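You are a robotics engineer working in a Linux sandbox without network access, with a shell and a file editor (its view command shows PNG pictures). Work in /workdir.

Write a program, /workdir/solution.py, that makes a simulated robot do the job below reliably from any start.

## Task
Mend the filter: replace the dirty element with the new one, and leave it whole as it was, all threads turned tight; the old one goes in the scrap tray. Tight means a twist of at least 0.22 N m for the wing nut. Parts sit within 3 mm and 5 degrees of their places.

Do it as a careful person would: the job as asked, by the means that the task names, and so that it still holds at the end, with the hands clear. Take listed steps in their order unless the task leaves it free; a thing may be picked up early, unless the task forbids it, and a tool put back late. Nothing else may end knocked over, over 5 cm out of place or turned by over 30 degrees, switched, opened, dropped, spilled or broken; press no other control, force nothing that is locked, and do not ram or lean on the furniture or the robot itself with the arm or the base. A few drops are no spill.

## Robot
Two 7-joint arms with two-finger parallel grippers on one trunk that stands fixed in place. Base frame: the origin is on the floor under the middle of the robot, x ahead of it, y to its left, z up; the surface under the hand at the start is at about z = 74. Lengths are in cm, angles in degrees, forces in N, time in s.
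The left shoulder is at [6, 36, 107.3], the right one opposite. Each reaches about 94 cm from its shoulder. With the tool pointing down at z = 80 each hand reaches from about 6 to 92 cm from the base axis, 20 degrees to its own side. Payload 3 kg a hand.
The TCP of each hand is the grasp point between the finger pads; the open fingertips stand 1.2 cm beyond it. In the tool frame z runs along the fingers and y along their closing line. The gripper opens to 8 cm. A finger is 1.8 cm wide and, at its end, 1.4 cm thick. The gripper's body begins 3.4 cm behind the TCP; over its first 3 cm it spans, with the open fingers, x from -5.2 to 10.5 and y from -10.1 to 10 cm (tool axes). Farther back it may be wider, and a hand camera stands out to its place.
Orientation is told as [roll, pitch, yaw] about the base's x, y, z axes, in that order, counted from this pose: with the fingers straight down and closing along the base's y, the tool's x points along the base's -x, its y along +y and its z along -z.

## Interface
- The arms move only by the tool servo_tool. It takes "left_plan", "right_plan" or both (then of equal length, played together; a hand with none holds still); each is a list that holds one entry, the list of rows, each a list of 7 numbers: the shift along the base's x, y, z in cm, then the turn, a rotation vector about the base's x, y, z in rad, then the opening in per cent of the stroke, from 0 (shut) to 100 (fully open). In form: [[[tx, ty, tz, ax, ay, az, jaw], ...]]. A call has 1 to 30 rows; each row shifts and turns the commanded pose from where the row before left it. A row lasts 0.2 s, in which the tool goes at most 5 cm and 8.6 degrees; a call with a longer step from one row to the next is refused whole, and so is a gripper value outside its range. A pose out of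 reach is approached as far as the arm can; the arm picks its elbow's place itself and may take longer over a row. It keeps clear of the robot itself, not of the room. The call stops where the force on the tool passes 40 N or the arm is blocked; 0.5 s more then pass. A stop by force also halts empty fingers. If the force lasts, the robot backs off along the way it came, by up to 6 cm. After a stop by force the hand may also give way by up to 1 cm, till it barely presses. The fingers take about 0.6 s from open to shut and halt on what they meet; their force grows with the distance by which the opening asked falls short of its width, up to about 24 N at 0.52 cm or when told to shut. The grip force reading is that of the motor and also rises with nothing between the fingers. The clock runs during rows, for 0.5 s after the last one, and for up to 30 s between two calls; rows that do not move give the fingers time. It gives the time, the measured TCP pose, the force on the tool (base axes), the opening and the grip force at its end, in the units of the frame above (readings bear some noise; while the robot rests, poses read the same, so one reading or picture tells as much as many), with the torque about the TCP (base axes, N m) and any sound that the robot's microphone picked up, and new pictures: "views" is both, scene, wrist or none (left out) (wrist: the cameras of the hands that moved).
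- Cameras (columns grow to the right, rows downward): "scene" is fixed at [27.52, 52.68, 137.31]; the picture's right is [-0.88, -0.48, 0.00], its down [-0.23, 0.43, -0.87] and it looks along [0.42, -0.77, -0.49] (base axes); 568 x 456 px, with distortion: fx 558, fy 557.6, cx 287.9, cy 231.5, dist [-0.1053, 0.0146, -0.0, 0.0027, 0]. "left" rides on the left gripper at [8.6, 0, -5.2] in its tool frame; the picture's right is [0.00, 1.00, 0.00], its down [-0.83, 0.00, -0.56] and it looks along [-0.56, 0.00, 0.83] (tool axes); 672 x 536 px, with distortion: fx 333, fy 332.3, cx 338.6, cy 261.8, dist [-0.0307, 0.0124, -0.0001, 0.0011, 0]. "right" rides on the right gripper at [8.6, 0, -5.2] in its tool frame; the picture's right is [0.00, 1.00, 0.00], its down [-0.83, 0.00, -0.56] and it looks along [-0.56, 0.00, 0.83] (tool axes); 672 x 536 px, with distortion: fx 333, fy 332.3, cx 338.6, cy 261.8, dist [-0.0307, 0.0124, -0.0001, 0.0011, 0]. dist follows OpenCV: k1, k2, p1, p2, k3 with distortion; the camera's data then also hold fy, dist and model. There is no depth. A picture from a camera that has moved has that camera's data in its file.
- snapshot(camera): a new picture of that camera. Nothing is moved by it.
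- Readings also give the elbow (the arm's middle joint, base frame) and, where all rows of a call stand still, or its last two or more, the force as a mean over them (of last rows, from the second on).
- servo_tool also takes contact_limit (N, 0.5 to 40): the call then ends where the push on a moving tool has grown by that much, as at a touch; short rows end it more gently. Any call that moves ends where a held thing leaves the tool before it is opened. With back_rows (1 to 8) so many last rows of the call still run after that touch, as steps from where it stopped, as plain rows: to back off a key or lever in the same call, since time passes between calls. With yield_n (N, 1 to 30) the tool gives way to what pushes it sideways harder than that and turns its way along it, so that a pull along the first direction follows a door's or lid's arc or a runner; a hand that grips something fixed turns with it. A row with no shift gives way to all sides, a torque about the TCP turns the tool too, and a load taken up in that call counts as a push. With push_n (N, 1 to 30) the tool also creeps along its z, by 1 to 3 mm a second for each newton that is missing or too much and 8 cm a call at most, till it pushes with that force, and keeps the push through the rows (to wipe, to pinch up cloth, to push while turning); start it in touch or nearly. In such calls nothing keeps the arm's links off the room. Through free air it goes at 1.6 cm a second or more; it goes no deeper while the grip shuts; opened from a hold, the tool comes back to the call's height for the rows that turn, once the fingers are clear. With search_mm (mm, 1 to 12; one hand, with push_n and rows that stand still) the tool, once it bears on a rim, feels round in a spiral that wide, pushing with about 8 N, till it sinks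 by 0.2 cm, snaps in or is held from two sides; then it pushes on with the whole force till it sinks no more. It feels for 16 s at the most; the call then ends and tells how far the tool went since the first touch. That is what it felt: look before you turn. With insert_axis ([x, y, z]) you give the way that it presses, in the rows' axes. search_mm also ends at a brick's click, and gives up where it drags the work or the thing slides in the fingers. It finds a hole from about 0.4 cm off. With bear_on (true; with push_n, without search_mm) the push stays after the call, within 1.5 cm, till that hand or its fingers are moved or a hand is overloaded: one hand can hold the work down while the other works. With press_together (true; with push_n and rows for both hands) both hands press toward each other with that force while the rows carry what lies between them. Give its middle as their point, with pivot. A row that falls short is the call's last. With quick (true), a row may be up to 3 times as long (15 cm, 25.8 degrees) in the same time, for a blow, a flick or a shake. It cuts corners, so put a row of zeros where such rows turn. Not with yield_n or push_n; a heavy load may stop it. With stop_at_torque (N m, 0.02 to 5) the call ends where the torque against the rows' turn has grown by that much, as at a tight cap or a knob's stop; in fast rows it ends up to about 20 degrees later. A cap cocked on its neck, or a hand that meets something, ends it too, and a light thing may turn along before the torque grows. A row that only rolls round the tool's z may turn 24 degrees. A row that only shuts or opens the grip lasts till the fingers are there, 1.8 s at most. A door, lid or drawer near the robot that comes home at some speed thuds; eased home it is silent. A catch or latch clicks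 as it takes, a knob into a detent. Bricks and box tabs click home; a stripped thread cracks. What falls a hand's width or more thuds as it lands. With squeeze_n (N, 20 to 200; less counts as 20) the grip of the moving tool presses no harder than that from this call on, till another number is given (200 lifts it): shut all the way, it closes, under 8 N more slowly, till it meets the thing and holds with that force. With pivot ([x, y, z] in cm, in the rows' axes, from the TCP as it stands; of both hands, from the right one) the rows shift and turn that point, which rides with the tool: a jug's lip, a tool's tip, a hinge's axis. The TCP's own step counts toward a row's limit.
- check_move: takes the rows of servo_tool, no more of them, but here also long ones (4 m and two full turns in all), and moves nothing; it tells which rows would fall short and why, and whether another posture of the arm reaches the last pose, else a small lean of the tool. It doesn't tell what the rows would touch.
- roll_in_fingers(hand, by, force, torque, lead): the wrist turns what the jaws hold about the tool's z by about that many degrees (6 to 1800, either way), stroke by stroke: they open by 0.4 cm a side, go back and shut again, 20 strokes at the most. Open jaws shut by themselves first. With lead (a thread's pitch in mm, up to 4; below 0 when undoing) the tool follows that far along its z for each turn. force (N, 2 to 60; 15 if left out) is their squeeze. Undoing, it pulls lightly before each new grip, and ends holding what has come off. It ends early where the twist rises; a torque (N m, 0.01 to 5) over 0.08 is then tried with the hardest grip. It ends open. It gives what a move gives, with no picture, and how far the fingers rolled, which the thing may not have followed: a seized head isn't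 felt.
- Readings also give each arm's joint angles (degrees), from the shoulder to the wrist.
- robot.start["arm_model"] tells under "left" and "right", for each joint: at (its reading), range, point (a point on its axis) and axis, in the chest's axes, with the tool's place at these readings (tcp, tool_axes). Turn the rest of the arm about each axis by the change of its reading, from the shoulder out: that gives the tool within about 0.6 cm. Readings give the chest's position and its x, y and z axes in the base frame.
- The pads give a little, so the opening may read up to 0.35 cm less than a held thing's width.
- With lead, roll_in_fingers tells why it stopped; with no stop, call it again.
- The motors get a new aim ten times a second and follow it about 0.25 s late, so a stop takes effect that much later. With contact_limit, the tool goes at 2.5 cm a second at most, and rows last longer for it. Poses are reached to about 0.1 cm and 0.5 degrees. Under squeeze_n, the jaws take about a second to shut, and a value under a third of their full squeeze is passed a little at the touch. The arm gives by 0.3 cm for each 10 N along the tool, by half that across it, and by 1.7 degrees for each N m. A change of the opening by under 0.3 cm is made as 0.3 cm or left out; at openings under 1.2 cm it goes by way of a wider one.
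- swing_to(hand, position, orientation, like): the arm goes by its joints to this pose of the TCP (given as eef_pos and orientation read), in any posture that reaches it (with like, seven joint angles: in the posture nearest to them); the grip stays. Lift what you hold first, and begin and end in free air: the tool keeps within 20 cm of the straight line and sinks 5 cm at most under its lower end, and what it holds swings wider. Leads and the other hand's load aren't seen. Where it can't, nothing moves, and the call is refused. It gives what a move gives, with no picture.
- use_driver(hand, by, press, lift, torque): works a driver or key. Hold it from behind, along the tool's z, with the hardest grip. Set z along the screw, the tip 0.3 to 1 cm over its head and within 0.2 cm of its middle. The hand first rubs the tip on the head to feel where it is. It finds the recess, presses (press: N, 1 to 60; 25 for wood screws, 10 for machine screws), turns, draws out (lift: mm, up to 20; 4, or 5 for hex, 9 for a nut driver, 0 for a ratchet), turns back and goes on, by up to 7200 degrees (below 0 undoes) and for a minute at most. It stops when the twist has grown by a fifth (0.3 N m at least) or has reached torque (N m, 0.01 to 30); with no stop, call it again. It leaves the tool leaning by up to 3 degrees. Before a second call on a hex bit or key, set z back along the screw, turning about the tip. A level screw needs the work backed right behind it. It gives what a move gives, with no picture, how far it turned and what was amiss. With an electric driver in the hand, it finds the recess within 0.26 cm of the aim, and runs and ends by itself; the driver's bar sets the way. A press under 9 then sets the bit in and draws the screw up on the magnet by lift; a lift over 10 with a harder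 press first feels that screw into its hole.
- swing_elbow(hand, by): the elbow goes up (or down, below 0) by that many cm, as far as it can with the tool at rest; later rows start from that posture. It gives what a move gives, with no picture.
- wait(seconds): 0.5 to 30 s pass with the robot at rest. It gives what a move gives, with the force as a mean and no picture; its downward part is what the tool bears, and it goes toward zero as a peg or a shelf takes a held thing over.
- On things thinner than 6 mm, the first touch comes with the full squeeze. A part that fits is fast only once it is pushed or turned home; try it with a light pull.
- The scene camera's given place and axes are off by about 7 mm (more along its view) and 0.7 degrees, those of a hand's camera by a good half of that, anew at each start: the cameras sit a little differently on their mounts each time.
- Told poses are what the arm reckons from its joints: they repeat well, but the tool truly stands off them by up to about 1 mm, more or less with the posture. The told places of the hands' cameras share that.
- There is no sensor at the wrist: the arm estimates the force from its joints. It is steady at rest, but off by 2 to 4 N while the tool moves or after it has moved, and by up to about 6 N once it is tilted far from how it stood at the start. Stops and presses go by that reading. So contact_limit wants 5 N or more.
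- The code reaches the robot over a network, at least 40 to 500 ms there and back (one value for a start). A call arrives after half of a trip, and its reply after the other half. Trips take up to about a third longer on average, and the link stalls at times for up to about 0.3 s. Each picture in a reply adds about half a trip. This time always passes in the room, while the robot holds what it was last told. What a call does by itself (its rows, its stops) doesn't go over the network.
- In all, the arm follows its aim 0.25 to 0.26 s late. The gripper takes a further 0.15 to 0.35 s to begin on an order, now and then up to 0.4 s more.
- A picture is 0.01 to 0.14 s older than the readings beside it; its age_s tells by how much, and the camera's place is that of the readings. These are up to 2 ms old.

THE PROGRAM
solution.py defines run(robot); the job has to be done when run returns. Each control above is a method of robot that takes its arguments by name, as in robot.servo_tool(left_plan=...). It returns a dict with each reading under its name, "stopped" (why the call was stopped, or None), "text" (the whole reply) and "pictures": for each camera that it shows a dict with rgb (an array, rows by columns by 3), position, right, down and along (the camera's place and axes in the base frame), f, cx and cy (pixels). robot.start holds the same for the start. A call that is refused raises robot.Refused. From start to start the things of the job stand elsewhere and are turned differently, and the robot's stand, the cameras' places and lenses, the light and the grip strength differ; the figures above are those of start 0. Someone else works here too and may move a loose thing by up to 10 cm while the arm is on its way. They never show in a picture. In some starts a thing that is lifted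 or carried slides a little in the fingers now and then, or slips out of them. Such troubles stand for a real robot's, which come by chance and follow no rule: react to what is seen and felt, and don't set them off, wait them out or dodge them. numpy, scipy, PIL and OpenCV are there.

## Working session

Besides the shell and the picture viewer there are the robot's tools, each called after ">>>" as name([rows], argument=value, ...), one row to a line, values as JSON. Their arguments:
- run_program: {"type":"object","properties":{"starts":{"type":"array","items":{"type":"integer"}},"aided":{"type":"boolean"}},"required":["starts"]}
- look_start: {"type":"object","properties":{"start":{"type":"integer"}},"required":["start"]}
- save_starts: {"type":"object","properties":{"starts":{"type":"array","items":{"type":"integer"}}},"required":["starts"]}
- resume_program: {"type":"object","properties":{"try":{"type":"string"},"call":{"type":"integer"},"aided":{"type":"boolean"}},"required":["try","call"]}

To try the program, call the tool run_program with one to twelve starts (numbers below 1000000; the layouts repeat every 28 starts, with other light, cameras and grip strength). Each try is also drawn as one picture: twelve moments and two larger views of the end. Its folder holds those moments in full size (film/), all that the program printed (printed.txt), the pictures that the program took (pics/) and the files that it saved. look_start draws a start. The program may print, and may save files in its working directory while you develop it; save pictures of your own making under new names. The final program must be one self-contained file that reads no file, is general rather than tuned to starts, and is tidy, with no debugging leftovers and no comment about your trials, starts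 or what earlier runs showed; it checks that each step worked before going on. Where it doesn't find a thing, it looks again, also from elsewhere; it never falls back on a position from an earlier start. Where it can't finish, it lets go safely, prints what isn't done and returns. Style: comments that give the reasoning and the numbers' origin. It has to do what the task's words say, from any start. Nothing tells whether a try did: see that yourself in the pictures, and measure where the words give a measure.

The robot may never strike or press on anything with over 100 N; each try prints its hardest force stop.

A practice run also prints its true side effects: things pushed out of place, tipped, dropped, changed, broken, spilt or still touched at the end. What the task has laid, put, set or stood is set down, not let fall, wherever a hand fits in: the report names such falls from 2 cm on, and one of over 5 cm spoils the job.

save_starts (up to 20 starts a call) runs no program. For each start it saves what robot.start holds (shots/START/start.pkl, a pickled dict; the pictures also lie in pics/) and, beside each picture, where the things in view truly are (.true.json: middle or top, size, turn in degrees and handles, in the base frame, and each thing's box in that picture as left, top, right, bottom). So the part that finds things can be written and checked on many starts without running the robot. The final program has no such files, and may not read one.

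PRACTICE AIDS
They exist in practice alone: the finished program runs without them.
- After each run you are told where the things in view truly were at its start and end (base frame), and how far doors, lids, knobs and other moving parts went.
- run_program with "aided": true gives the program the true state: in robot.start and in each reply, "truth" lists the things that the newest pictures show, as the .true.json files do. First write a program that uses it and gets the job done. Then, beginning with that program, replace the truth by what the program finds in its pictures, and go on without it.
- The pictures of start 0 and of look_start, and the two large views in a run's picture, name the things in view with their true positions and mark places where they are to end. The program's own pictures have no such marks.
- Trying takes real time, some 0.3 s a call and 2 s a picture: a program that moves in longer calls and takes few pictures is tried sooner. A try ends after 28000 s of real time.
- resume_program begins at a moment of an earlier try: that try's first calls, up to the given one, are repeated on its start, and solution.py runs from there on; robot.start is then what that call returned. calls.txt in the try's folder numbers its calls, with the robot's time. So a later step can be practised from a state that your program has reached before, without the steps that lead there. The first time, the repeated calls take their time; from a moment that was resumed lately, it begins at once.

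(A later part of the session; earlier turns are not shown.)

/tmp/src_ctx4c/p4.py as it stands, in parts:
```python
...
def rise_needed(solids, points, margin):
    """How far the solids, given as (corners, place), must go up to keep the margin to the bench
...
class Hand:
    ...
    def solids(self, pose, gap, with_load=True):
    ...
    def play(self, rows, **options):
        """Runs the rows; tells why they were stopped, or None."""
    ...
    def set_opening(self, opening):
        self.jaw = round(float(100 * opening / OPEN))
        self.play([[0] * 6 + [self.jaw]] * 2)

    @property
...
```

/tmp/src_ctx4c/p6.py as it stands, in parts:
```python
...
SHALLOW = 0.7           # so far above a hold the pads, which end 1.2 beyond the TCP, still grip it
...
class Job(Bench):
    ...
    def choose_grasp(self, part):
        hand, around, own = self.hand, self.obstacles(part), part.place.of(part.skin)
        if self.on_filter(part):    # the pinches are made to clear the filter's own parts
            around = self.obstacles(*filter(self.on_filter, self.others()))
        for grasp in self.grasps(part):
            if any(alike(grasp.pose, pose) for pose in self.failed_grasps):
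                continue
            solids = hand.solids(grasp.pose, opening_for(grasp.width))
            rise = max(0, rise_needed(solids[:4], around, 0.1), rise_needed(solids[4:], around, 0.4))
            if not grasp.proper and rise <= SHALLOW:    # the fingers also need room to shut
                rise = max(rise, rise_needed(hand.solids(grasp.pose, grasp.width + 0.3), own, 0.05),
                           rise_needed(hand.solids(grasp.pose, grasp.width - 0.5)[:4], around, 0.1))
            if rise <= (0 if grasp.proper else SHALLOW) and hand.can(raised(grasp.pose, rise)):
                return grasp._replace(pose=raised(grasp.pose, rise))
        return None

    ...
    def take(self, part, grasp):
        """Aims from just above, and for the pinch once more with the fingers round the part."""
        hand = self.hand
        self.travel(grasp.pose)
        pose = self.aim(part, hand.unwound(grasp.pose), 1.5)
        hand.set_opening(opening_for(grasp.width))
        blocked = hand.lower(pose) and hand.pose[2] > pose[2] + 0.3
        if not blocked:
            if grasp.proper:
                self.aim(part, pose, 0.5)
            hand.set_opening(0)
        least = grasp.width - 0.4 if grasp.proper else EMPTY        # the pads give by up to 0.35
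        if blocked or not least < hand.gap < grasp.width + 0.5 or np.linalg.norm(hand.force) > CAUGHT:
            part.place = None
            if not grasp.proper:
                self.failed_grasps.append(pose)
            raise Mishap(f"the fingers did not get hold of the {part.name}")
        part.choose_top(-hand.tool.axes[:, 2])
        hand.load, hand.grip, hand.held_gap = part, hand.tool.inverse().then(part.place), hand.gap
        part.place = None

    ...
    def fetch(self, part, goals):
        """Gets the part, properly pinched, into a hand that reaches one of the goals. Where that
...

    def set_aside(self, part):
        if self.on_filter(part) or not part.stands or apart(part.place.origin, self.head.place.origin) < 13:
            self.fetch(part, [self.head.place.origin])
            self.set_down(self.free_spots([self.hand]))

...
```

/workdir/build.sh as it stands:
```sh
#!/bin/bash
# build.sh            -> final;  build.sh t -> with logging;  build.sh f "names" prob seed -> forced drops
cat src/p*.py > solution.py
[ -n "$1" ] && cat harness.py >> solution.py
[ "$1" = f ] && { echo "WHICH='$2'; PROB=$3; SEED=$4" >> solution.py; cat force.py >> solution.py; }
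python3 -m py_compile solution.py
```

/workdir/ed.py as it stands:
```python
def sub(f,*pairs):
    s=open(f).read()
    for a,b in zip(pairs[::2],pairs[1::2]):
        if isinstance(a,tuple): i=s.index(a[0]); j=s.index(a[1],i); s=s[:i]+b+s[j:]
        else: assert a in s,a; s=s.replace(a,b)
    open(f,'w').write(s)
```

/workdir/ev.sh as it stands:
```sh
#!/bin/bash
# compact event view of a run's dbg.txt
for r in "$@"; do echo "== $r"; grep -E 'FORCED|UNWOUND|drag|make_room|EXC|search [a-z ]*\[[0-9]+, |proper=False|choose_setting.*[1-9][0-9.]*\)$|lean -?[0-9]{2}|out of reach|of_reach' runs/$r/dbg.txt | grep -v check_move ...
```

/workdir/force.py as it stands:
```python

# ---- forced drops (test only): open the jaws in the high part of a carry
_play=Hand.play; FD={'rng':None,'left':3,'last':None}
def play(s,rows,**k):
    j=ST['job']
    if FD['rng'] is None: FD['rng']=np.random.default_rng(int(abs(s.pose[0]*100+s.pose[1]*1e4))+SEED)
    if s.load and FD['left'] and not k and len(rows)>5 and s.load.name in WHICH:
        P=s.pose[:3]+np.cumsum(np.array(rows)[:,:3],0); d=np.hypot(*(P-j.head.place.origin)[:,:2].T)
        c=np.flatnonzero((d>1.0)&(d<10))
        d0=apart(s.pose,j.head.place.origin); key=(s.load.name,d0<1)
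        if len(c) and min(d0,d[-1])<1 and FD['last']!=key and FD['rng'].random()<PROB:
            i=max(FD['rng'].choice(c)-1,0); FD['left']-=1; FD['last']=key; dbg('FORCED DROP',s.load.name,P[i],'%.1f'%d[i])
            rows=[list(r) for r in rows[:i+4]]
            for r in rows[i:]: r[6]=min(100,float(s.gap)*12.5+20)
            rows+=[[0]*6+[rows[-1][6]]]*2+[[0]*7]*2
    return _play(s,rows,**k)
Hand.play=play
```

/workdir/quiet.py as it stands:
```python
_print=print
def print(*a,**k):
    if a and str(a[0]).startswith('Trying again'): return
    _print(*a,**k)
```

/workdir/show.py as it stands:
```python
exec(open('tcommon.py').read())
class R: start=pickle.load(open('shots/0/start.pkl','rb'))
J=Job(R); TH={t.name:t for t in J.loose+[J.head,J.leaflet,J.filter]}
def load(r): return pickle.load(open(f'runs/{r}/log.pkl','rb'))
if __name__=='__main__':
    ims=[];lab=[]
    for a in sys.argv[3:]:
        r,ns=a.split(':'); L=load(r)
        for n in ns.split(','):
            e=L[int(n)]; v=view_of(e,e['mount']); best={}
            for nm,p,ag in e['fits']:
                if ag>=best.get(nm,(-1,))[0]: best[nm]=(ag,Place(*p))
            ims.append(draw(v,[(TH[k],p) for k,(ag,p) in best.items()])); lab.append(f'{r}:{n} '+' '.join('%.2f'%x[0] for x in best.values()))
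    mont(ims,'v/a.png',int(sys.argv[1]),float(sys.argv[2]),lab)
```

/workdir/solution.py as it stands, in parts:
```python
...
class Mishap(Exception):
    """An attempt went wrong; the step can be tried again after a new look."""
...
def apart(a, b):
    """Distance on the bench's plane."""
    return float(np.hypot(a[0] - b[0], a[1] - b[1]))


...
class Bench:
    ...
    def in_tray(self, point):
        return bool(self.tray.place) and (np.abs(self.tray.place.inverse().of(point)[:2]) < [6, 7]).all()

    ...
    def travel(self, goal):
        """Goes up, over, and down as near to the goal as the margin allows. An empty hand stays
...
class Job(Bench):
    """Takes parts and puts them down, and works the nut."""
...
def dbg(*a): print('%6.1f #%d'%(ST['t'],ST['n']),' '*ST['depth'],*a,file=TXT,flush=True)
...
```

View /workdir/runs/032_start60/film.png

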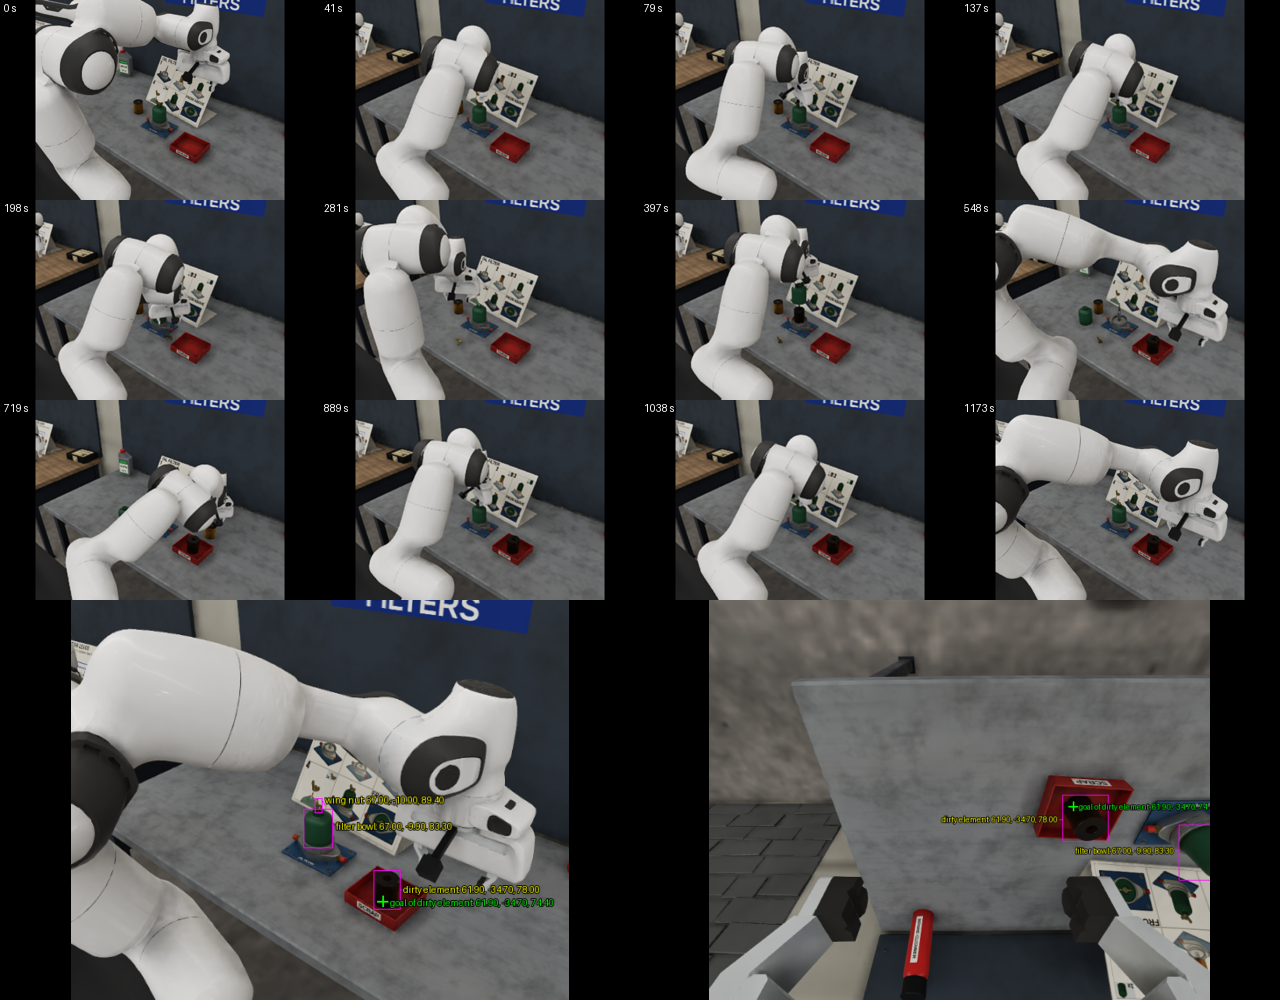

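```bash
cd /workdir && sed -n 36,60p runs/032_start60/dbg.txt | cut -c1-230; python3 show.py 3 0.7 032_start60:13,14,15,16,17,18
```

```text
 178.8 #90  recover
 188.6 #96  search wing nut [12] [0.77 0.74 0.53 0.53] [ 63.78 -19.85  75.13] tilt 122.1 hx -85 hz -176 ERR [ 0.27 -0.12  0.18] true tilt 90 yaw 98.0
 188.6 #96  inspect wing nut
 204.3 #104   search wing nut [13, 14, 15] [0.69 0.69 0.69 0.63 0.63] [ 63.71 -19.72  75.  ] tilt 90.7 hx -82 hz -173 ERR [ 0.02 -0.07  0.68] true tilt 90 yaw 98.0
 211.3 #107   >confirm new element pic 16 ag 0.94 [70.84  9.01 74.  ] tilt 0.0 hx -1 hz 73 ERR [0.04 0.01 0.  ] true tilt 0 yaw -48.0
 215.3 #109   >confirm scrap tray pic 17 ag 0.77 [ 62.14 -33.41  74.  ] tilt 0.0 hx -1 hz -88 ERR [ 0.14 -0.01 -0.  ] true tilt 0 yaw -92.0
 215.3 #109  fetch wing nut
 215.3 #110   take wing nut Grasp(pose=array([ 62.42, -19.88,  75.3 ,  67.48,   0.  ]), width=4.8, proper=False)
 220.1 #112     >confirm wing nut pic 18 ag 0.74 [ 63.72 -19.62  74.88] tilt 90.7 hx -82 hz -172 ERR [0.03 0.02 0.56] true tilt 90 yaw 98.0
 226.2 #115     >lower free [ 62.45 -19.8   75.22  67.8    0.3 ] over aim 0.04 F [-0.4 -1.   3.8]
 228.0 #116    !! servo_tool stops so far: 1, the hardest at 51 N | stopped in row 1 (right hand): the force on the tool passed its limit at 51 N (the readings are from after the stop); the commanded pose is now the measured one
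 228.0 #116    >take right gap 2.13 [ 61.31 -19.28  75.3   68.8    0.5 ] F [-1.7 -0.6  0.6]
 228.0 #116   set_down
 228.0 #118     >choose_setting (array([ 51.03, -10.03,  74.  ]), 74.97556561388836, 180)
 230.8 #119    !! servo_tool stops so far: 1, the hardest at 51 N
 230.8 #119    EXC set_down the right arm was stopped: stopped in row 1 (right hand): the force on the tool changed by as much as was asked; the commanded pose now lies on the row's line, as far along as the tool got pic 18 ag 0.7
 230.8 #119  recover
 233.6 #120   !! wait stops so far: 1, the hardest at 51 N
 233.6 #120   set_down
 233.6 #122     >choose_setting (array([ 51.03, -10.03,  74.  ]), 74.97556561388836, 180)
 236.7 #123    !! servo_tool stops so far: 1, the hardest at 51 N
 240.1 #124    !! servo_tool stops so far: 1, the hardest at 51 N
 241.7 #126    !! servo_tool stops so far: 1, the hardest at 51 N
 242.7 #127    !! servo_tool stops so far: 1, the hardest at 51 N
 244.8 #128     !! servo_tool stops so far: 1, the hardest at 51 N
```

View /workdir/v/a.png

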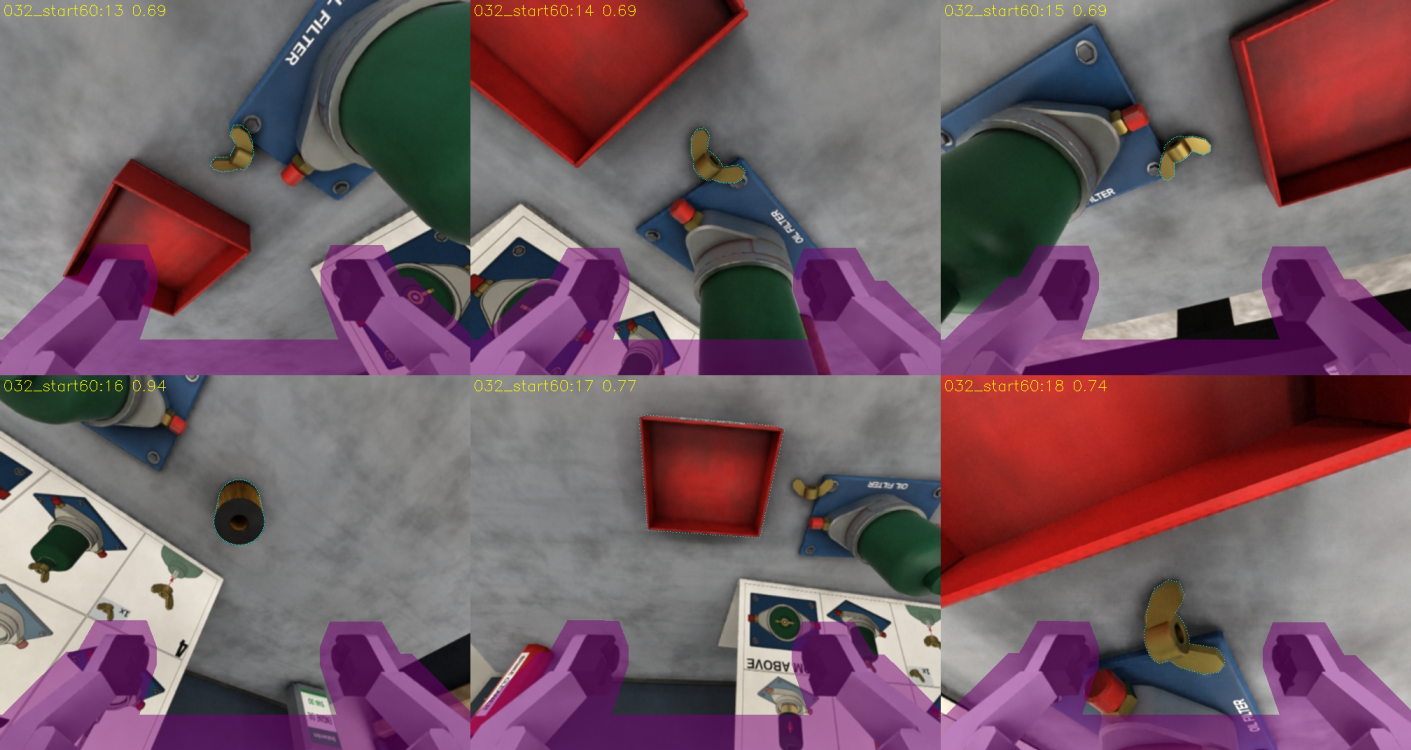

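```bash
cd /workdir && cat > e_.py <<'EOF'
from ed import sub
sub('src/p6.py',
('''            if not grasp.proper and rise <= SHALLOW:''','''            if rise <= (0 if'''),
'''            if not grasp.proper and rise <= SHALLOW:    # the fingers need room to shut, more if the part swivels
                rise = max(rise, rise_needed(hand.solids(grasp.pose, grasp.width + 0.3), own, 0.05),
                           *(rise_needed(hand.solids(grasp.pose, width - 0.5)[:4], around, 0.1)
                             for width in (grasp.width, min(grasp.width, part.pinch.width))))
''',
'''            hand.set_opening(0)
        least =''','''            blocked = hand.set_opening(0)
        least =''')
sub('src/p4.py',
'''        self.play([[0] * 6 + [self.jaw]] * 2)
''','''        return self.play([[0] * 6 + [self.jaw]] * 2)
''')
EOF
python3 e_.py; grep -h "stopped in row" runs/02[4-9]*/dbg.txt runs/03*/dbg.txt | sed -E 's/.*(stopped in row) [0-9]+ \((left|right) hand\): //; s/[0-9]+//g' | cut -c1-90 | sort | uniq -c | sort -rn | head -20
```

```text
     51 the torque grew by the amount asked; the commanded pose is now the measured one
     41 the held thing left the tool; the commanded pose is now the measured one
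      5 the force on the tool passed its limit at  N (the readings are from after the stop); the c
      3 it sank and bears again, or is held from two sides; the commanded pose is now the measured
      1 the force on the tool changed by as much as was asked; the commanded pose now lies on the 
```

```bash
cd /workdir && cat > force2.py <<'EOF'

# ---- test only: the nut is let fall over the tray, on the way out or back
_fetch=Job.fetch; F2={'n':0}
def fetch2(s,part,goals):
    _fetch(s,part,goals)
    if part is s.nut:
        F2['n']+=1
        rng=np.random.default_rng(int(abs(s.head.place.origin[0]*1000)))
        if F2['n']==1+int(rng.random()<0.4):
            p=s.tray.place.origin+[*rng.uniform(-3,3,2),9]
            s.travel([*p,s.hand.pose[3],0]); dbg('FORCED DROP in tray',F2['n'])
            s.hand.load=None; s.hand.set_opening(6); raise Mishap('test')
Job.fetch=fetch2
EOF
./build.sh t && cat force2.py quiet.py >> solution.py && python3 -m py_compile solution.py
```

```text
(no output)
```

>>> run_program(starts=[66,67,68,69], aided=true)

```text
start 66: the program ran to its end; ended at 416 s after 206 calls; force stops 0; side effects: none; picture: runs/033_start66/film.png
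truly, at the start (base frame, cm): new element middle [67.6, 23.4, 77.6], turned 99.0 degrees; filter bowl middle [57.0, 5.0, 83.3], turned -90.0 degrees; wing nut middle [57.0, 5.0, 89.4], turned -90.0 degrees; scrap tray top [52.0, -18.0, 74.4], turned -90.0 degrees; scrap tray middle [52.0, -18.0, 75.7], turned -90.0 degrees
truly, at the end (base frame, cm): new element middle [67.6, 23.4, 77.6], turned 99.0 degrees; filter bowl middle [55.0, 23.0, 78.9], turned -80.0 degrees; wing nut middle [50.3, -19.7, 75.6], turned 41.0 degrees; dirty element middle [52.3, -17.7, 78.7], turned -123.0 degrees; scrap tray top [52.0, -18.0, 74.4], turned -90.0 degrees
Stopped, as the wing nut is not in sight. Not done: put the dirty element in the scrap tray; put the new element on; put the bowl on; screw the wing nut on tight; see that the dirty element is still in the tray.
t 415.8 pics 45 j3 126.3 cpu 14

start 67: the program ran to its end; ended at 832 s after 398 calls; force stops 1, the hardest at 40 N; side effects: none; picture: runs/033_start67/film.png
truly, at the start (base frame, cm): new element middle [53.9, 17.4, 77.6], turned -107.0 degrees; filter bowl middle [57.0, 0.0, 83.3], turned -90.0 degrees; wing nut middle [57.0, 0.0, 89.4], turned -90.0 degrees; scrap tray top [52.0, -23.0, 74.4], turned -90.0 degrees; scrap tray middle [52.0, -23.0, 75.7], turned -90.0 degrees
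truly, at the end (base frame, cm): filter bowl middle [57.0, 0.1, 83.3], turned -100.0 degrees; wing nut middle [57.0, 0.0, 89.4], turned -126.0 degrees; dirty element middle [51.9, -23.0, 78.0], turned -103.0 degrees; scrap tray top [52.0, -23.0, 74.4], turned -90.0 degrees
t 831.4 pics 75 j3 126.3 cpu 23

start 68: the program ran to its end; ended at 748 s after 363 calls; force stops 0; side effects: none; picture: runs/033_start68/film.png
truly, at the start (base frame, cm): new element middle [45.2, 17.9, 77.6], turned 47.0 degrees; filter bowl middle [57.0, -5.0, 83.3], turned -90.0 degrees; wing nut middle [57.0, -5.0, 89.4], turned -90.0 degrees; scrap tray top [52.0, -28.0, 74.4], turned -90.0 degrees; leaflet middle [80.3, -14.2, 87.3], turned -93.0 degrees; scrap tray middle [52.0, -28.0, 75.7], turned -90.0 degrees
truly, at the end (base frame, cm): new element middle [57.0, -5.0, 82.0], turned 18.0 degrees; filter bowl middle [57.0, -4.9, 83.3], turned -82.0 degrees; wing nut middle [57.0, -5.0, 89.4], turned -131.0 degrees; dirty element middle [52.1, -28.0, 78.0], turned -116.0 degrees; scrap tray top [52.0, -28.0, 74.4], turned -90.0 degrees
t 747.8 pics 66 j3 126.3 cpu 20

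start 69: the program ran to its end; ended at 1447 s after 821 calls; force stops 0; side effects: none; picture: runs/033_start69/film.png
truly, at the start (base frame, cm): new element middle [54.7, 2.2, 77.6], turned 140.0 degrees; filter bowl middle [67.0, 0.0, 83.3], turned -90.0 degrees; wing nut middle [67.0, 0.0, 89.4], turned -90.0 degrees; scrap tray top [62.0, -23.0, 74.4], turned -90.0 degrees; scrap tray middle [62.0, -23.0, 75.7], turned -90.0 degrees
truly, at the end (base frame, cm): filter bowl middle [67.1, 0.0, 83.3], turned -88.0 degrees; wing nut middle [67.0, 0.0, 89.4], turned 55.0 degrees; dirty element middle [61.9, -22.9, 78.0], turned -176.0 degrees; scrap tray top [61.9, -23.0, 74.4], turned -90.0 degrees
t 1446.7 pics 135 j3 126.3 cpu 44
```

```bash
cd /workdir && ./ev.sh 033_start66 033_start67 033_start69; grep -n -B4 -A2 "passed its limit" runs/033_start67/dbg.txt | cut -c1-200
```

```text
== 033_start66
#90 FORCED DROP in tray 1
#105 search nut [13, 14, 15] [0.7] [ 50.2 -19.6 74.4] tilt 0.2 hz -36 T 0 yaw 17.0
#150 EXC confirm the dirty gone pic 25 ag 0.1 [ 51.9 -18.0 87.5 -94.8 0. ] 7.9
#164 search dirty [27, 28, 29] [0.6] [ 51.3 -18.5 75.4] tilt 20.4 hz 45 T 20 yaw -123.0
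#167 EXC confirm the nut gone pic 30 ag 0.1 [ 50.2 -19.5 99.9 -51.4 -0.3 ] 7.9
#177 search nut [32, 33, 34] [0.0] [ 50.1 -20. 76.4] tilt 136.6 hz 151 T 0 yaw 41.0
#206 >unwind UNWOUND [ 1.5 -30.9 -30.4 140.5 -16.5 67.7 -18.9]
== 033_start67
#170 EXC thread_on the bowl slipped pic 27 ag 0.6 [ 59.3 22.3 85.0 -57.1 0.1 ] 1.8
#173 EXC set_down the bowl slipped pic 27 ag 0.6 [ 55.0 17.8 85.0 -64.9 -0.2 ] 0.0
#184 search bowl [29, 30, 31] [0.7] [59.6 24.4 74.0] tilt 0.5 hz 157 T 0 yaw -67.0
#201 EXC thread_on the bowl slipped pic 36 ag 0.6 [ 57.0 12.9 87.9 -72. 0.1 ] 0.0
#212 search bowl [38, 39, 40] [0.8] [57.0 16.0 74.1] tilt 0.4 hz -153 T 0 yaw -82.0
#214 >unwind UNWOUND [ -9.6 -28.1 -20.9 140.7 -10.6 66.3 -24. ]
#250 FORCED DROP in tray 2
#282 >unwind UNWOUND [ 1.7 -30.9 -30.6 140.5 -16.5 67.6 -18.8]
#284 search nut [58, 59, 60] [0.6] [ 51.3 -23.0 81.6] tilt 60.1 hz 8 T 59 yaw -82.0
#290 take nut ([ 52.9, -22.8, 83.2 , 8.4, 35. ]), width=4.8
== 033_start69
#90 FORCED DROP in tray 1
#106 search nut [13, 14, 15] [0.7] [ 59.4 -24.5 74.3] tilt 0.3 hz 18 T 0 yaw -15.0
#151 EXC confirm the dirty gone pic 25 ag 0.0 [ 62.1 -23.0 87.2 57.9 -0.2 ] 8.0
#165 search dirty [27, 28, 29] [0.7] [ 62.8 -22.7 77.0] tilt 68.4 hz 55 T 67 yaw -80.0
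#168 >unwind UNWOUND [ -9.6 -28.3 -20.9 140.9 -10.6 66.1 -23.8]
#177 take dirty ([ 65.6, -18.6, 79.0, 55.4, 30. ]), width=5.6
#213 EXC confirm the dirty gone pic 40 ag 0.2 [ 62.0 -22.9 87.3 58. -0.3 ] 7.9
#228 search dirty [42, 43, 44] [0.8] [ 64.2 -20.2 81.9] tilt 147.4 hz -124 T 33 yaw -86.0
#238 take dirty ([ 63.6, -21.0, 80.4, 56.1, 10. ]), width=5.6
#274 EXC confirm the dirty gone pic 55 ag 0.0 [ 62.1 -22.9 87.3 58. 0.2 ] 7.9
#289 search dirty [57, 58, 59] [0.7] [ 66.9 -16.9 79.9] tilt 114.4 hz -128 T 64 yaw -70.0
#292 >unwind UNWOUND [ -9.9 -28.3 -20.7 140.8 -10.3 66.3 -24.2]
#301 take dirty ([ 65.9, -18.2, 79.1, 52.2, 30. ]), width=5.6
#337 EXC confirm the dirty gone pic 70 ag 0.1 [ 62. -22.8 87.1 58.2 0.1 ] 8.0
#352 search dirty [72, 73, 74] [0.8] [ 65.5 -21.3 82.0] tilt 154.3 hz -150 T 27 yaw -70.0
#362 take dirty ([ 64.8, -21.7, 80.4, 30.2 , 10. ]), width=5.6
#372 >check_grip pic 80 ag 0.6 lean 19.4 grip [ 1.6 -0.0 5.3] gap 5.5 T 1 yaw -41.0
#439 make_room nut
#464 take dirty ([ 63.3, -22.2, 79.8 , 274.6, -10. ]), width=5.6
#466 EXC confirm the dirty gone pic 94 ag 0.1 [ 63.3 -22.3 84.0 -85.3 -9.9 ] 8.0
#481 >unwind UNWOUND [-10. -28.3 -20.5 140.9 -10.3 66. -24.1]
#483 search dirty [96, 97, 98] [0.7] [ 62.7 -22.8 75.4] tilt 22.4 hz 38 T 23 yaw -43.0
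#489 make_room nut
#581 take dirty ([ 63.7, -21.9, 79.4, 203.0, 50. ]), width=7.2
#588 >choose_setting (array([67.0, 18.0, 74. ]), 88.5, 7.5)
#598 EXC confirm the dirty gone pic 103 ag 0.0 [67. 18.1 86.3 88.7 64.4 ] 8.0
#612 search dirty [105, 106, 107] [0.9] [66.9 17.0 74.0] tilt 0.0 hz 133 T 0 yaw -149.0
#629 EXC thread_on the nut slipped pic 111 ag 0.9 [ 61.2 -20.2 79.5 19. -0.1 ] 0.0
#643 search nut [113, 114, 115] [0.7] [ 59.2 -22.7 74.3] tilt 0.4 hz -48 T 0 yaw 0.0
72- 328.5 #165     >lower free [ 61.14  27.91  83.69 -50.1    0.2 ] over aim -0.01 F [-1.7 -2.8 -1.2]
73- 328.5 #166     >confirm bowl pic 27 ag 0.68 [61.11 27.94 74.  ] tilt 0.0 hx 6 hz -123 ERR [ 0.11  0.04 -0.  ] true tilt 0 yaw -63.0
74- 332.2 #168    >take left gap 2.93 [ 61.16  27.9   83.74 -50.1   -0.2 ] F [-1.7 -0.4  0.7]
75- 332.2 #168  thread_on 78.4
76: 336.2 #170   !! servo_tool stops so far: 1, the hardest at 40 N | stopped in row 5 (left hand): the force on the tool passed its limit at 40 N (the readings are from after the stop); the commanded
77- 336.2 #170   EXC thread_on the bowl slipped pic 27 ag 0.68 [ 59.35  22.36  85.07 -57.1    0.1 ] 1.87
78- 336.2 #170  recover
```

```bash
cd /workdir && cat > e_.py <<'EOF'
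from ed import sub
sub('src/p6.py',
('''    def set_aside(self, part):''','''            self.fetch(part, [self.head.place.origin])
            self.set_down'''),
'''    def set_aside(self, part):
        """Stands the part on the bench: out of the tray, and clear of a gripper that works on the filter."""
        if not part.stands or self.in_tray(part.place.origin) or apart(part.place.origin, self.head.place.origin) < 13:
''')
EOF
python3 e_.py; ./build.sh t && cat force2.py quiet.py >> solution.py && python3 -m py_compile solution.py; awk 'length>120{print FILENAME": "FNR": "length}' src/*.py
```

```text
(no output)
```

>>> run_program(starts=[66,69,70,71,72,73], aided=true)

```text
start 66: the program ran to its end; ended at 646 s after 323 calls; force stops 0; side effects: none; picture: runs/034_start66/film.png
truly, at the start (base frame, cm): new element middle [67.6, 23.4, 77.6], turned 99.0 degrees; filter bowl middle [57.0, 5.0, 83.3], turned -90.0 degrees; wing nut middle [57.0, 5.0, 89.4], turned -90.0 degrees; scrap tray top [52.0, -18.0, 74.4], turned -90.0 degrees; scrap tray middle [52.0, -18.0, 75.7], turned -90.0 degrees
truly, at the end (base frame, cm): filter bowl middle [57.0, 5.1, 83.3], turned -104.0 degrees; wing nut middle [57.0, 5.0, 89.4], turned 74.0 degrees; dirty element middle [51.9, -18.0, 78.0], turned -112.0 degrees; scrap tray top [52.0, -18.0, 74.4], turned -90.0 degrees
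t 646.3 pics 55 j3 126.5 cpu 18

start 69: the program ran to its end; ended at 691 s after 349 calls; force stops 0; side effects: none; picture: runs/034_start69/film.png
truly, at the start (base frame, cm): new element middle [54.7, 2.2, 77.6], turned 140.0 degrees; filter bowl middle [67.0, 0.0, 83.3], turned -90.0 degrees; wing nut middle [67.0, 0.0, 89.4], turned -90.0 degrees; scrap tray top [62.0, -23.0, 74.4], turned -90.0 degrees; scrap tray middle [62.0, -23.0, 75.7], turned -90.0 degrees
truly, at the end (base frame, cm): new element middle [67.0, -0.1, 82.0], turned 128.0 degrees; filter bowl middle [67.0, 0.0, 83.3], turned -90.0 degrees; wing nut middle [67.0, 0.0, 89.4], turned 47.0 degrees; dirty element middle [62.1, -23.1, 78.0], turned -107.0 degrees; scrap tray top [62.0, -23.0, 74.4], turned -90.0 degrees
t 690.5 pics 50 j3 66.1 cpu 12

start 70: the program ran to its end; ended at 611 s after 300 calls; force stops 0; side effects: none; picture: runs/034_start70/film.png
truly, at the start (base frame, cm): new element middle [64.9, 22.0, 77.6], turned -15.0 degrees; filter bowl middle [72.0, 5.0, 83.3], turned -90.0 degrees; wing nut middle [72.0, 5.0, 89.4], turned -90.0 degrees; scrap tray top [67.0, -18.0, 74.4], turned -90.0 degrees; scrap tray middle [67.0, -18.0, 75.7], turned -90.0 degrees
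truly, at the end (base frame, cm): filter bowl middle [72.0, 5.0, 83.3], turned -81.0 degrees; wing nut middle [72.0, 5.0, 89.4], turned -89.0 degrees; dirty element middle [67.1, -18.0, 78.0], turned -113.0 degrees; scrap tray top [67.0, -18.0, 74.4], turned -90.0 degrees
t 610.5 pics 46 j3 41.9 cpu 13

start 71: the program ran to its end; ended at 516 s after 303 calls; force stops 0; side effects: none; picture: runs/034_start71/film.png
truly, at the start (base frame, cm): new element middle [54.2, 18.2, 77.6], turned 111.0 degrees; filter bowl middle [62.0, 0.0, 83.3], turned -90.0 degrees; wing nut middle [62.0, 0.0, 89.4], turned -90.0 degrees; scrap tray top [57.0, -23.0, 74.4], turned -90.0 degrees; scrap tray middle [57.0, -23.0, 75.7], turned -90.0 degrees
truly, at the end (base frame, cm): new element middle [62.0, 0.0, 82.0], turned 100.0 degrees; filter bowl middle [62.0, 0.0, 83.3], turned -86.0 degrees; wing nut middle [62.0, 0.0, 89.4], turned 46.0 degrees; dirty element middle [57.0, -23.0, 78.0], turned -106.0 degrees; scrap tray top [57.0, -23.0, 74.4], turned -90.0 degrees
t 516.4 pics 47 j3 126.2 cpu 14

start 72: the program ran to its end; ended at 387 s after 229 calls; force stops 0; side effects: none; picture: runs/034_start72/film.png
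truly, at the start (base frame, cm): new element middle [50.9, 28.0, 77.6], turned 75.0 degrees; filter bowl middle [62.0, 5.0, 83.3], turned -90.0 degrees; wing nut middle [62.0, 5.0, 89.4], turned -90.0 degrees; scrap tray top [57.0, -18.0, 74.4], turned -90.0 degrees; scrap tray middle [57.0, -18.0, 75.7], turned -90.0 degrees
truly, at the end (base frame, cm): new element middle [62.0, 5.0, 82.0], turned 61.0 degrees; filter bowl middle [78.0, 33.3, 77.8], turned -88.0 degrees; wing nut middle [46.1, 5.0, 75.2], turned -82.0 degrees; dirty element middle [57.0, -18.0, 78.0], turned -101.0 degrees; scrap tray top [57.0, -18.0, 74.4], turned -90.0 degrees
Stopped, as no hand can get at the bowl. Not done: put the bowl on; screw the wing nut on tight; see that the dirty element is still in the tray.
t 386.6 pics 42 j3 49.1 cpu 21

start 73: the program ran to its end; ended at 553 s after 326 calls; force stops 0; side effects: none; picture: runs/034_start73/film.png
truly, at the start (base frame, cm): new element middle [58.6, 25.5, 77.6], turned -168.0 degrees; filter bowl middle [62.0, 0.0, 83.3], turned -90.0 degrees; wing nut middle [62.0, 0.0, 89.4], turned -90.0 degrees; scrap tray top [57.0, -23.0, 74.4], turned -90.0 degrees; scrap tray middle [57.0, -23.0, 75.7], turned -90.0 degrees
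truly, at the end (base frame, cm): new element middle [61.9, 0.0, 82.0], turned 177.0 degrees; filter bowl middle [62.0, -0.1, 83.3], turned -86.0 degrees; wing nut middle [62.0, 0.0, 89.4], turned -122.0 degrees; dirty element middle [57.1, -23.0, 78.0], turned -108.0 degrees; scrap tray top [57.0, -23.0, 74.4], turned -90.0 degrees
t 553.0 pics 54 j3 126.6 cpu 17
```

```bash
cd /workdir && tail -24 runs/034_start72/dbg.txt | cut -c1-220; python3 show.py 3 0.7 034_start72:30,33,35,37,38,39
```

```text
 272.2 #168  search bowl [27] [0.94 0.64 0.59 0.53] [81.9  33.95 77.61] tilt 91.0 hx -90 hz 180 ERR [0.2  0.07 0.11] true tilt 90 yaw -90.0
 272.2 #168  inspect bowl
 284.2 #176   search bowl [28, 29, 30] [0.71 0.7  0.64 0.4  0.39] [81.69 33.93 77.7 ] tilt 89.1 hx -90 hz 180 ERR [-0.01  0.05  0.33] true tilt 90 yaw -90.0
 289.5 #179   >confirm wing nut pic 31 ag 0.79 [46.08  5.06 74.  ] tilt 0.0 hx 97 hz -51 ERR [-0.02  0.06 -0.  ] true tilt 0 yaw -82.0
 291.9 #181   >confirm dirty element pic 32 ag 0.87 [ 56.96 -18.02  74.4 ] tilt 0.0 hx -34 hz -6 ERR [-0.04 -0.02 -0.  ] true tilt 0 yaw -101.0
 292.9 #183   >confirm scrap tray pic 33 ag 0.64 [ 56.97 -18.01  74.  ] tilt 0.0 hx -0 hz -37 ERR [-0.03 -0.01 -0.  ] true tilt 0 yaw -90.0
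 292.9 #183  fetch bowl
 292.9 #183   make_room bowl
 292.9 #183    drag bowl
 310.2 #189      >lower touch [ 77.16  33.94  82.91 -61.47 -20.  ] over aim 0.35 F [-0.3  0.   0.4]
 320.1 #195   search bowl [34] [0.9  0.9  0.64 0.62] [81.88 34.19 76.93] tilt 85.7 hx -91 hz 179 ERR [ 0.09 -0.05 -0.13] true tilt 90 yaw -90.0
 320.1 #195   inspect bowl
 332.5 #203    search bowl [35, 36, 37] [0.73 0.73 0.64 0.42 0.39] [81.72 34.21 77.76] tilt 89.9 hx -90 hz 180 ERR [-0.08 -0.06  0.68] true tilt 90 yaw -90.0
 332.5 #203   make_room bowl
 332.5 #203    drag bowl
 348.1 #208      >lower touch [ 77.37  34.27  82.92 -61.4  -20.  ] over aim 0.34 F [ 1.5 -1.1 -0.9]
 358.0 #214   search bowl [38] [0.95 0.94 0.61 0.61] [83.16 33.44 77.14] tilt 88.7 hx -88 hz -179 ERR [ 0.26  0.02 -0.34] true tilt 90 yaw -88.0
 358.0 #214   inspect bowl
 370.1 #222    search bowl [39, 40, 41] [0.62 0.62 0.61 0.61 0.56] [82.91 33.44 77.74] tilt 89.4 hx -88 hz -178 ERR [0.01 0.01 0.26] true tilt 90 yaw -88.0
 370.1 #222   make_room bowl
 370.1 #222    drag bowl
 370.1 #222    drag bowl
 378.8 #224    EXC make_room no hand can get at the bowl pic 41 ag 0.32 [ 40.07 -57.89 110.08  -0.1   -0.  ] 7.99
 378.8 #224  recover
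```

View /workdir/v/a.png

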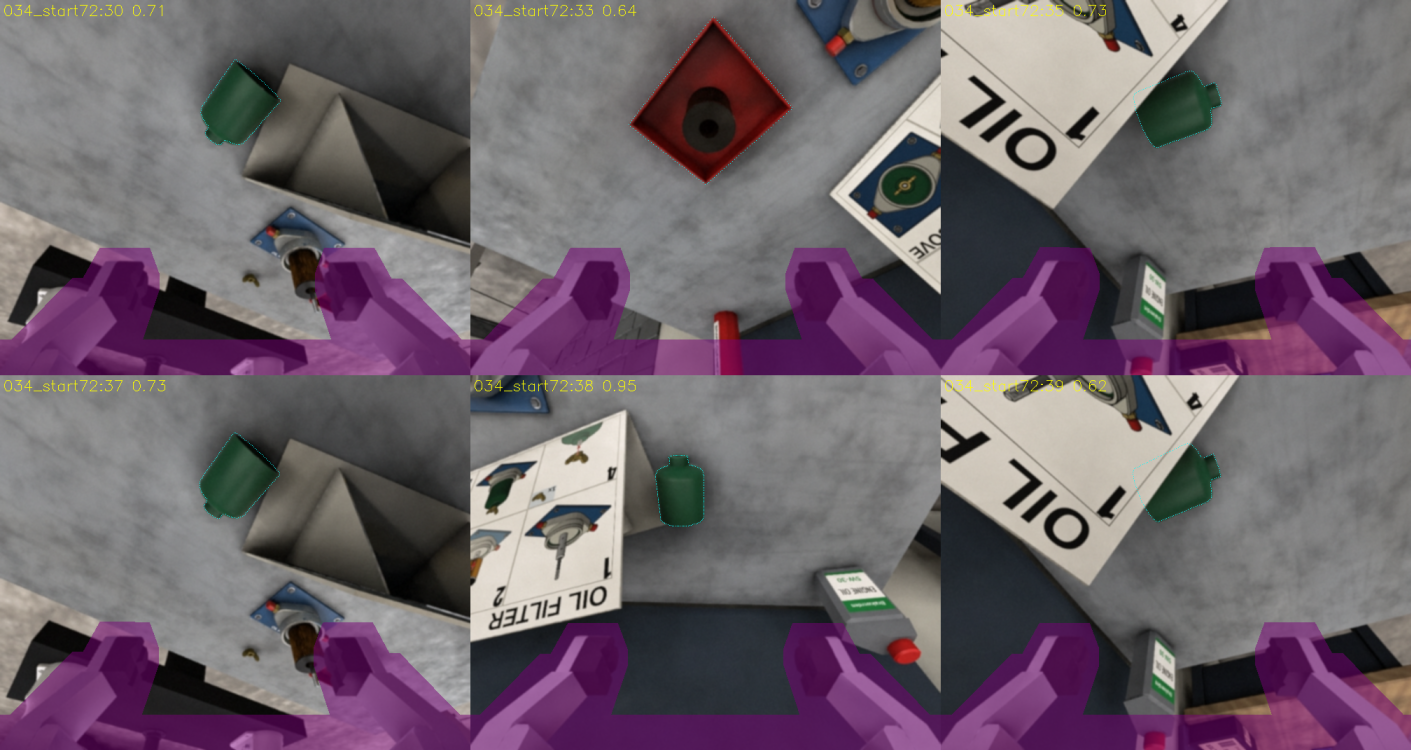

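```bash
cd /workdir && grep -n -B6 "slipped" runs/034_start72/dbg.txt | cut -c1-200; for f in $(grep -l " drag " runs/*/dbg.txt); do echo $f; grep -E -A3 " drag " $f | grep -E "drag|lower|search" | cut -c1-150 | head -8; done
```

```text
runs/028_start43/dbg.txt
 553.3 #327    drag bowl
 553.3 #327    drag bowl
runs/028_start51/dbg.txt
 278.8 #154    drag bowl
 290.6 #159      >lower free [ 74.91  -4.76  82.77 -15.7   -0.2 ] over aim 0.23 F [-0.9  0.4  2.8]
 298.6 #165   search bowl [31] [0.94 0.63 0.48 0.46] [72.17 -0.06 77.19] tilt 87.9 hx -8 hz -98 ERR [ 0.05 -0.1   0.52] true tilt 90 yaw 171.0
runs/029_start57/dbg.txt
 713.2 #449    drag wing nut
 727.1 #455      >lower touch [78.5  22.65 77.54  4.8   0.  ] over aim 0.25 F [-2.8  0.1  1.5]
 735.8 #461   search wing nut [94] [0.82 0.8  0.78 0.65] [77.79 23.04 76.05] tilt 162.6 hx -49 hz -7 ERR [ 0.25 -0.1  -0.77] true tilt 0 yaw -47.0
 748.9 #469    drag wing nut
 748.9 #469    drag wing nut
runs/029_start59/dbg.txt
 209.6 #110    drag wing nut
 223.6 #115      >lower touch [ 59.66   1.01  77.14 -48.1    0.1 ] over aim 0.42 F [-1.  -2.6  0.7]
 232.6 #121   search wing nut [18] [0.86 0.85 0.68 0.59] [58.94  1.97 74.97] tilt 89.1 hx 37 hz -53 ERR [0.06 0.01 0.66] true tilt 90 yaw -137.0
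 262.9 #132    drag wing nut
 277.1 #137      >lower touch [ 59.6    1.09  77.13 -25.4    0.1 ] over aim 0.46 F [-1.  -0.7 -1.6]
 286.5 #143   search wing nut [22] [0.85 0.85 0.62 0.58] [58.57  2.14 75.16] tilt 88.5 hx 41 hz -49 ERR [-0.04  0.03  0.86] true tilt 90 yaw -138.0
runs/034_start72/dbg.txt
 292.9 #183    drag bowl
 310.2 #189      >lower touch [ 77.16  33.94  82.91 -61.47 -20.  ] over aim 0.35 F [-0.3  0.   0.4]
 320.1 #195   search bowl [34] [0.9  0.9  0.64 0.62] [81.88 34.19 76.93] tilt 85.7 hx -91 hz 179 ERR [ 0.09 -0.05 -0.13] true tilt 90 yaw -90.0
 332.5 #203    drag bowl
 348.1 #208      >lower touch [ 77.37  34.27  82.92 -61.4  -20.  ] over aim 0.34 F [ 1.5 -1.1 -0.9]
 358.0 #214   search bowl [38] [0.95 0.94 0.61 0.61] [83.16 33.44 77.14] tilt 88.7 hx -88 hz -179 ERR [ 0.26  0.02 -0.34] true tilt 90 yaw -88.0
 370.1 #222    drag bowl
 370.1 #222    drag bowl
```

```bash
cd /workdir && grep -n -B12 -m1 "search bowl \[27\]" runs/034_start72/dbg.txt | cut -c1-220; grep -n "confirm bowl" runs/034_start72/dbg.txt | cut -c1-170; python3 show.py 3 0.7 034_start72:22,23,24,25,26,27
```

```text
61- 235.6 #143     >confirm new element pic 22 ag 0.88 [50.86 27.99 74.  ] tilt 0.0 hx 5 hz 104 ERR [-0.04 -0.01 -0.  ] true tilt 0 yaw 75.0
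62- 240.1 #146     >lower free [ 50.86  27.95  81.77 -59.4    0.1 ] over aim 0.02 F [ 1.9 -0.2 -0.6]
63- 240.1 #147     >confirm new element pic 23 ag 0.89 [50.88 27.94 74.  ] tilt 0.0 hx 9 hz 90 ERR [-0.02 -0.06 -0.  ] true tilt 0 yaw 75.0
64- 242.9 #149    >take left gap 5.59 [ 50.84  27.9   81.78 -59.9   -0.4 ] F [ 3.4  0.4 -1.2]
65- 242.9 #149  thread_on 78.4
66- 249.3 #152    >check_grip pic 24 ag 0.85 lean 0.4 grip [0.01 0.01 7.81] gap 5.59 ERR [ 0.02 -0.06 -0.05] true tilt 1 yaw 61.0
67- 257.2 #154    >lower touch [ 61.98   5.03  86.19 -74.    -0.3 ] over aim 0.55 F [ 2.8 -1.1  0.2]
68- 260.6 #158    >confirm new element pic 25 ag 0.65 [61.95  5.02 78.36] tilt 0.1 hx -5 hz 164 ERR [-0.06  0.03 -0.05] true tilt 0 yaw 61.0
69- 260.6 #158  fetch bowl
70- 260.6 #159   take bowl Grasp(pose=array([ 62.04,  33.06,  83.7 , 314.21,   0.  ]), width=2.95, proper=True)
71- 264.4 #162     EXC confirm the bowl is not where it was pic 26 ag 0.03 [ 62.05  33.07  84.59 -45.7    0.  ] 7.99
72- 264.4 #162  recover
73: 272.2 #168  search bowl [27] [0.94 0.64 0.59 0.53] [81.9  33.95 77.61] tilt 91.0 hx -90 hz 180 ERR [0.2  0.07 0.11] true tilt 90 yaw -90.0
38: 172.5 #102     >confirm bowl pic 14 ag 0.66 [61.95  5.   78.4 ] tilt 0.0 hx -6 hz -25 ERR [-0.05 -0.    0.  ] true tilt 0 yaw -90.0
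40: 177.0 #106     >confirm bowl pic 15 ag 0.59 [61.98  4.97 78.4 ] tilt 0.0 hx -6 hz -23 ERR [-0.02 -0.03 -0.  ] true tilt 0 yaw -90.0
46: 200.8 #119    >confirm bowl pic 17 ag 0.91 [62.04 33.06 74.  ] tilt 0.0 hx 29 hz -120 ERR [-0.06 -0.04 -0.  ] true tilt 0 yaw -57.0
```

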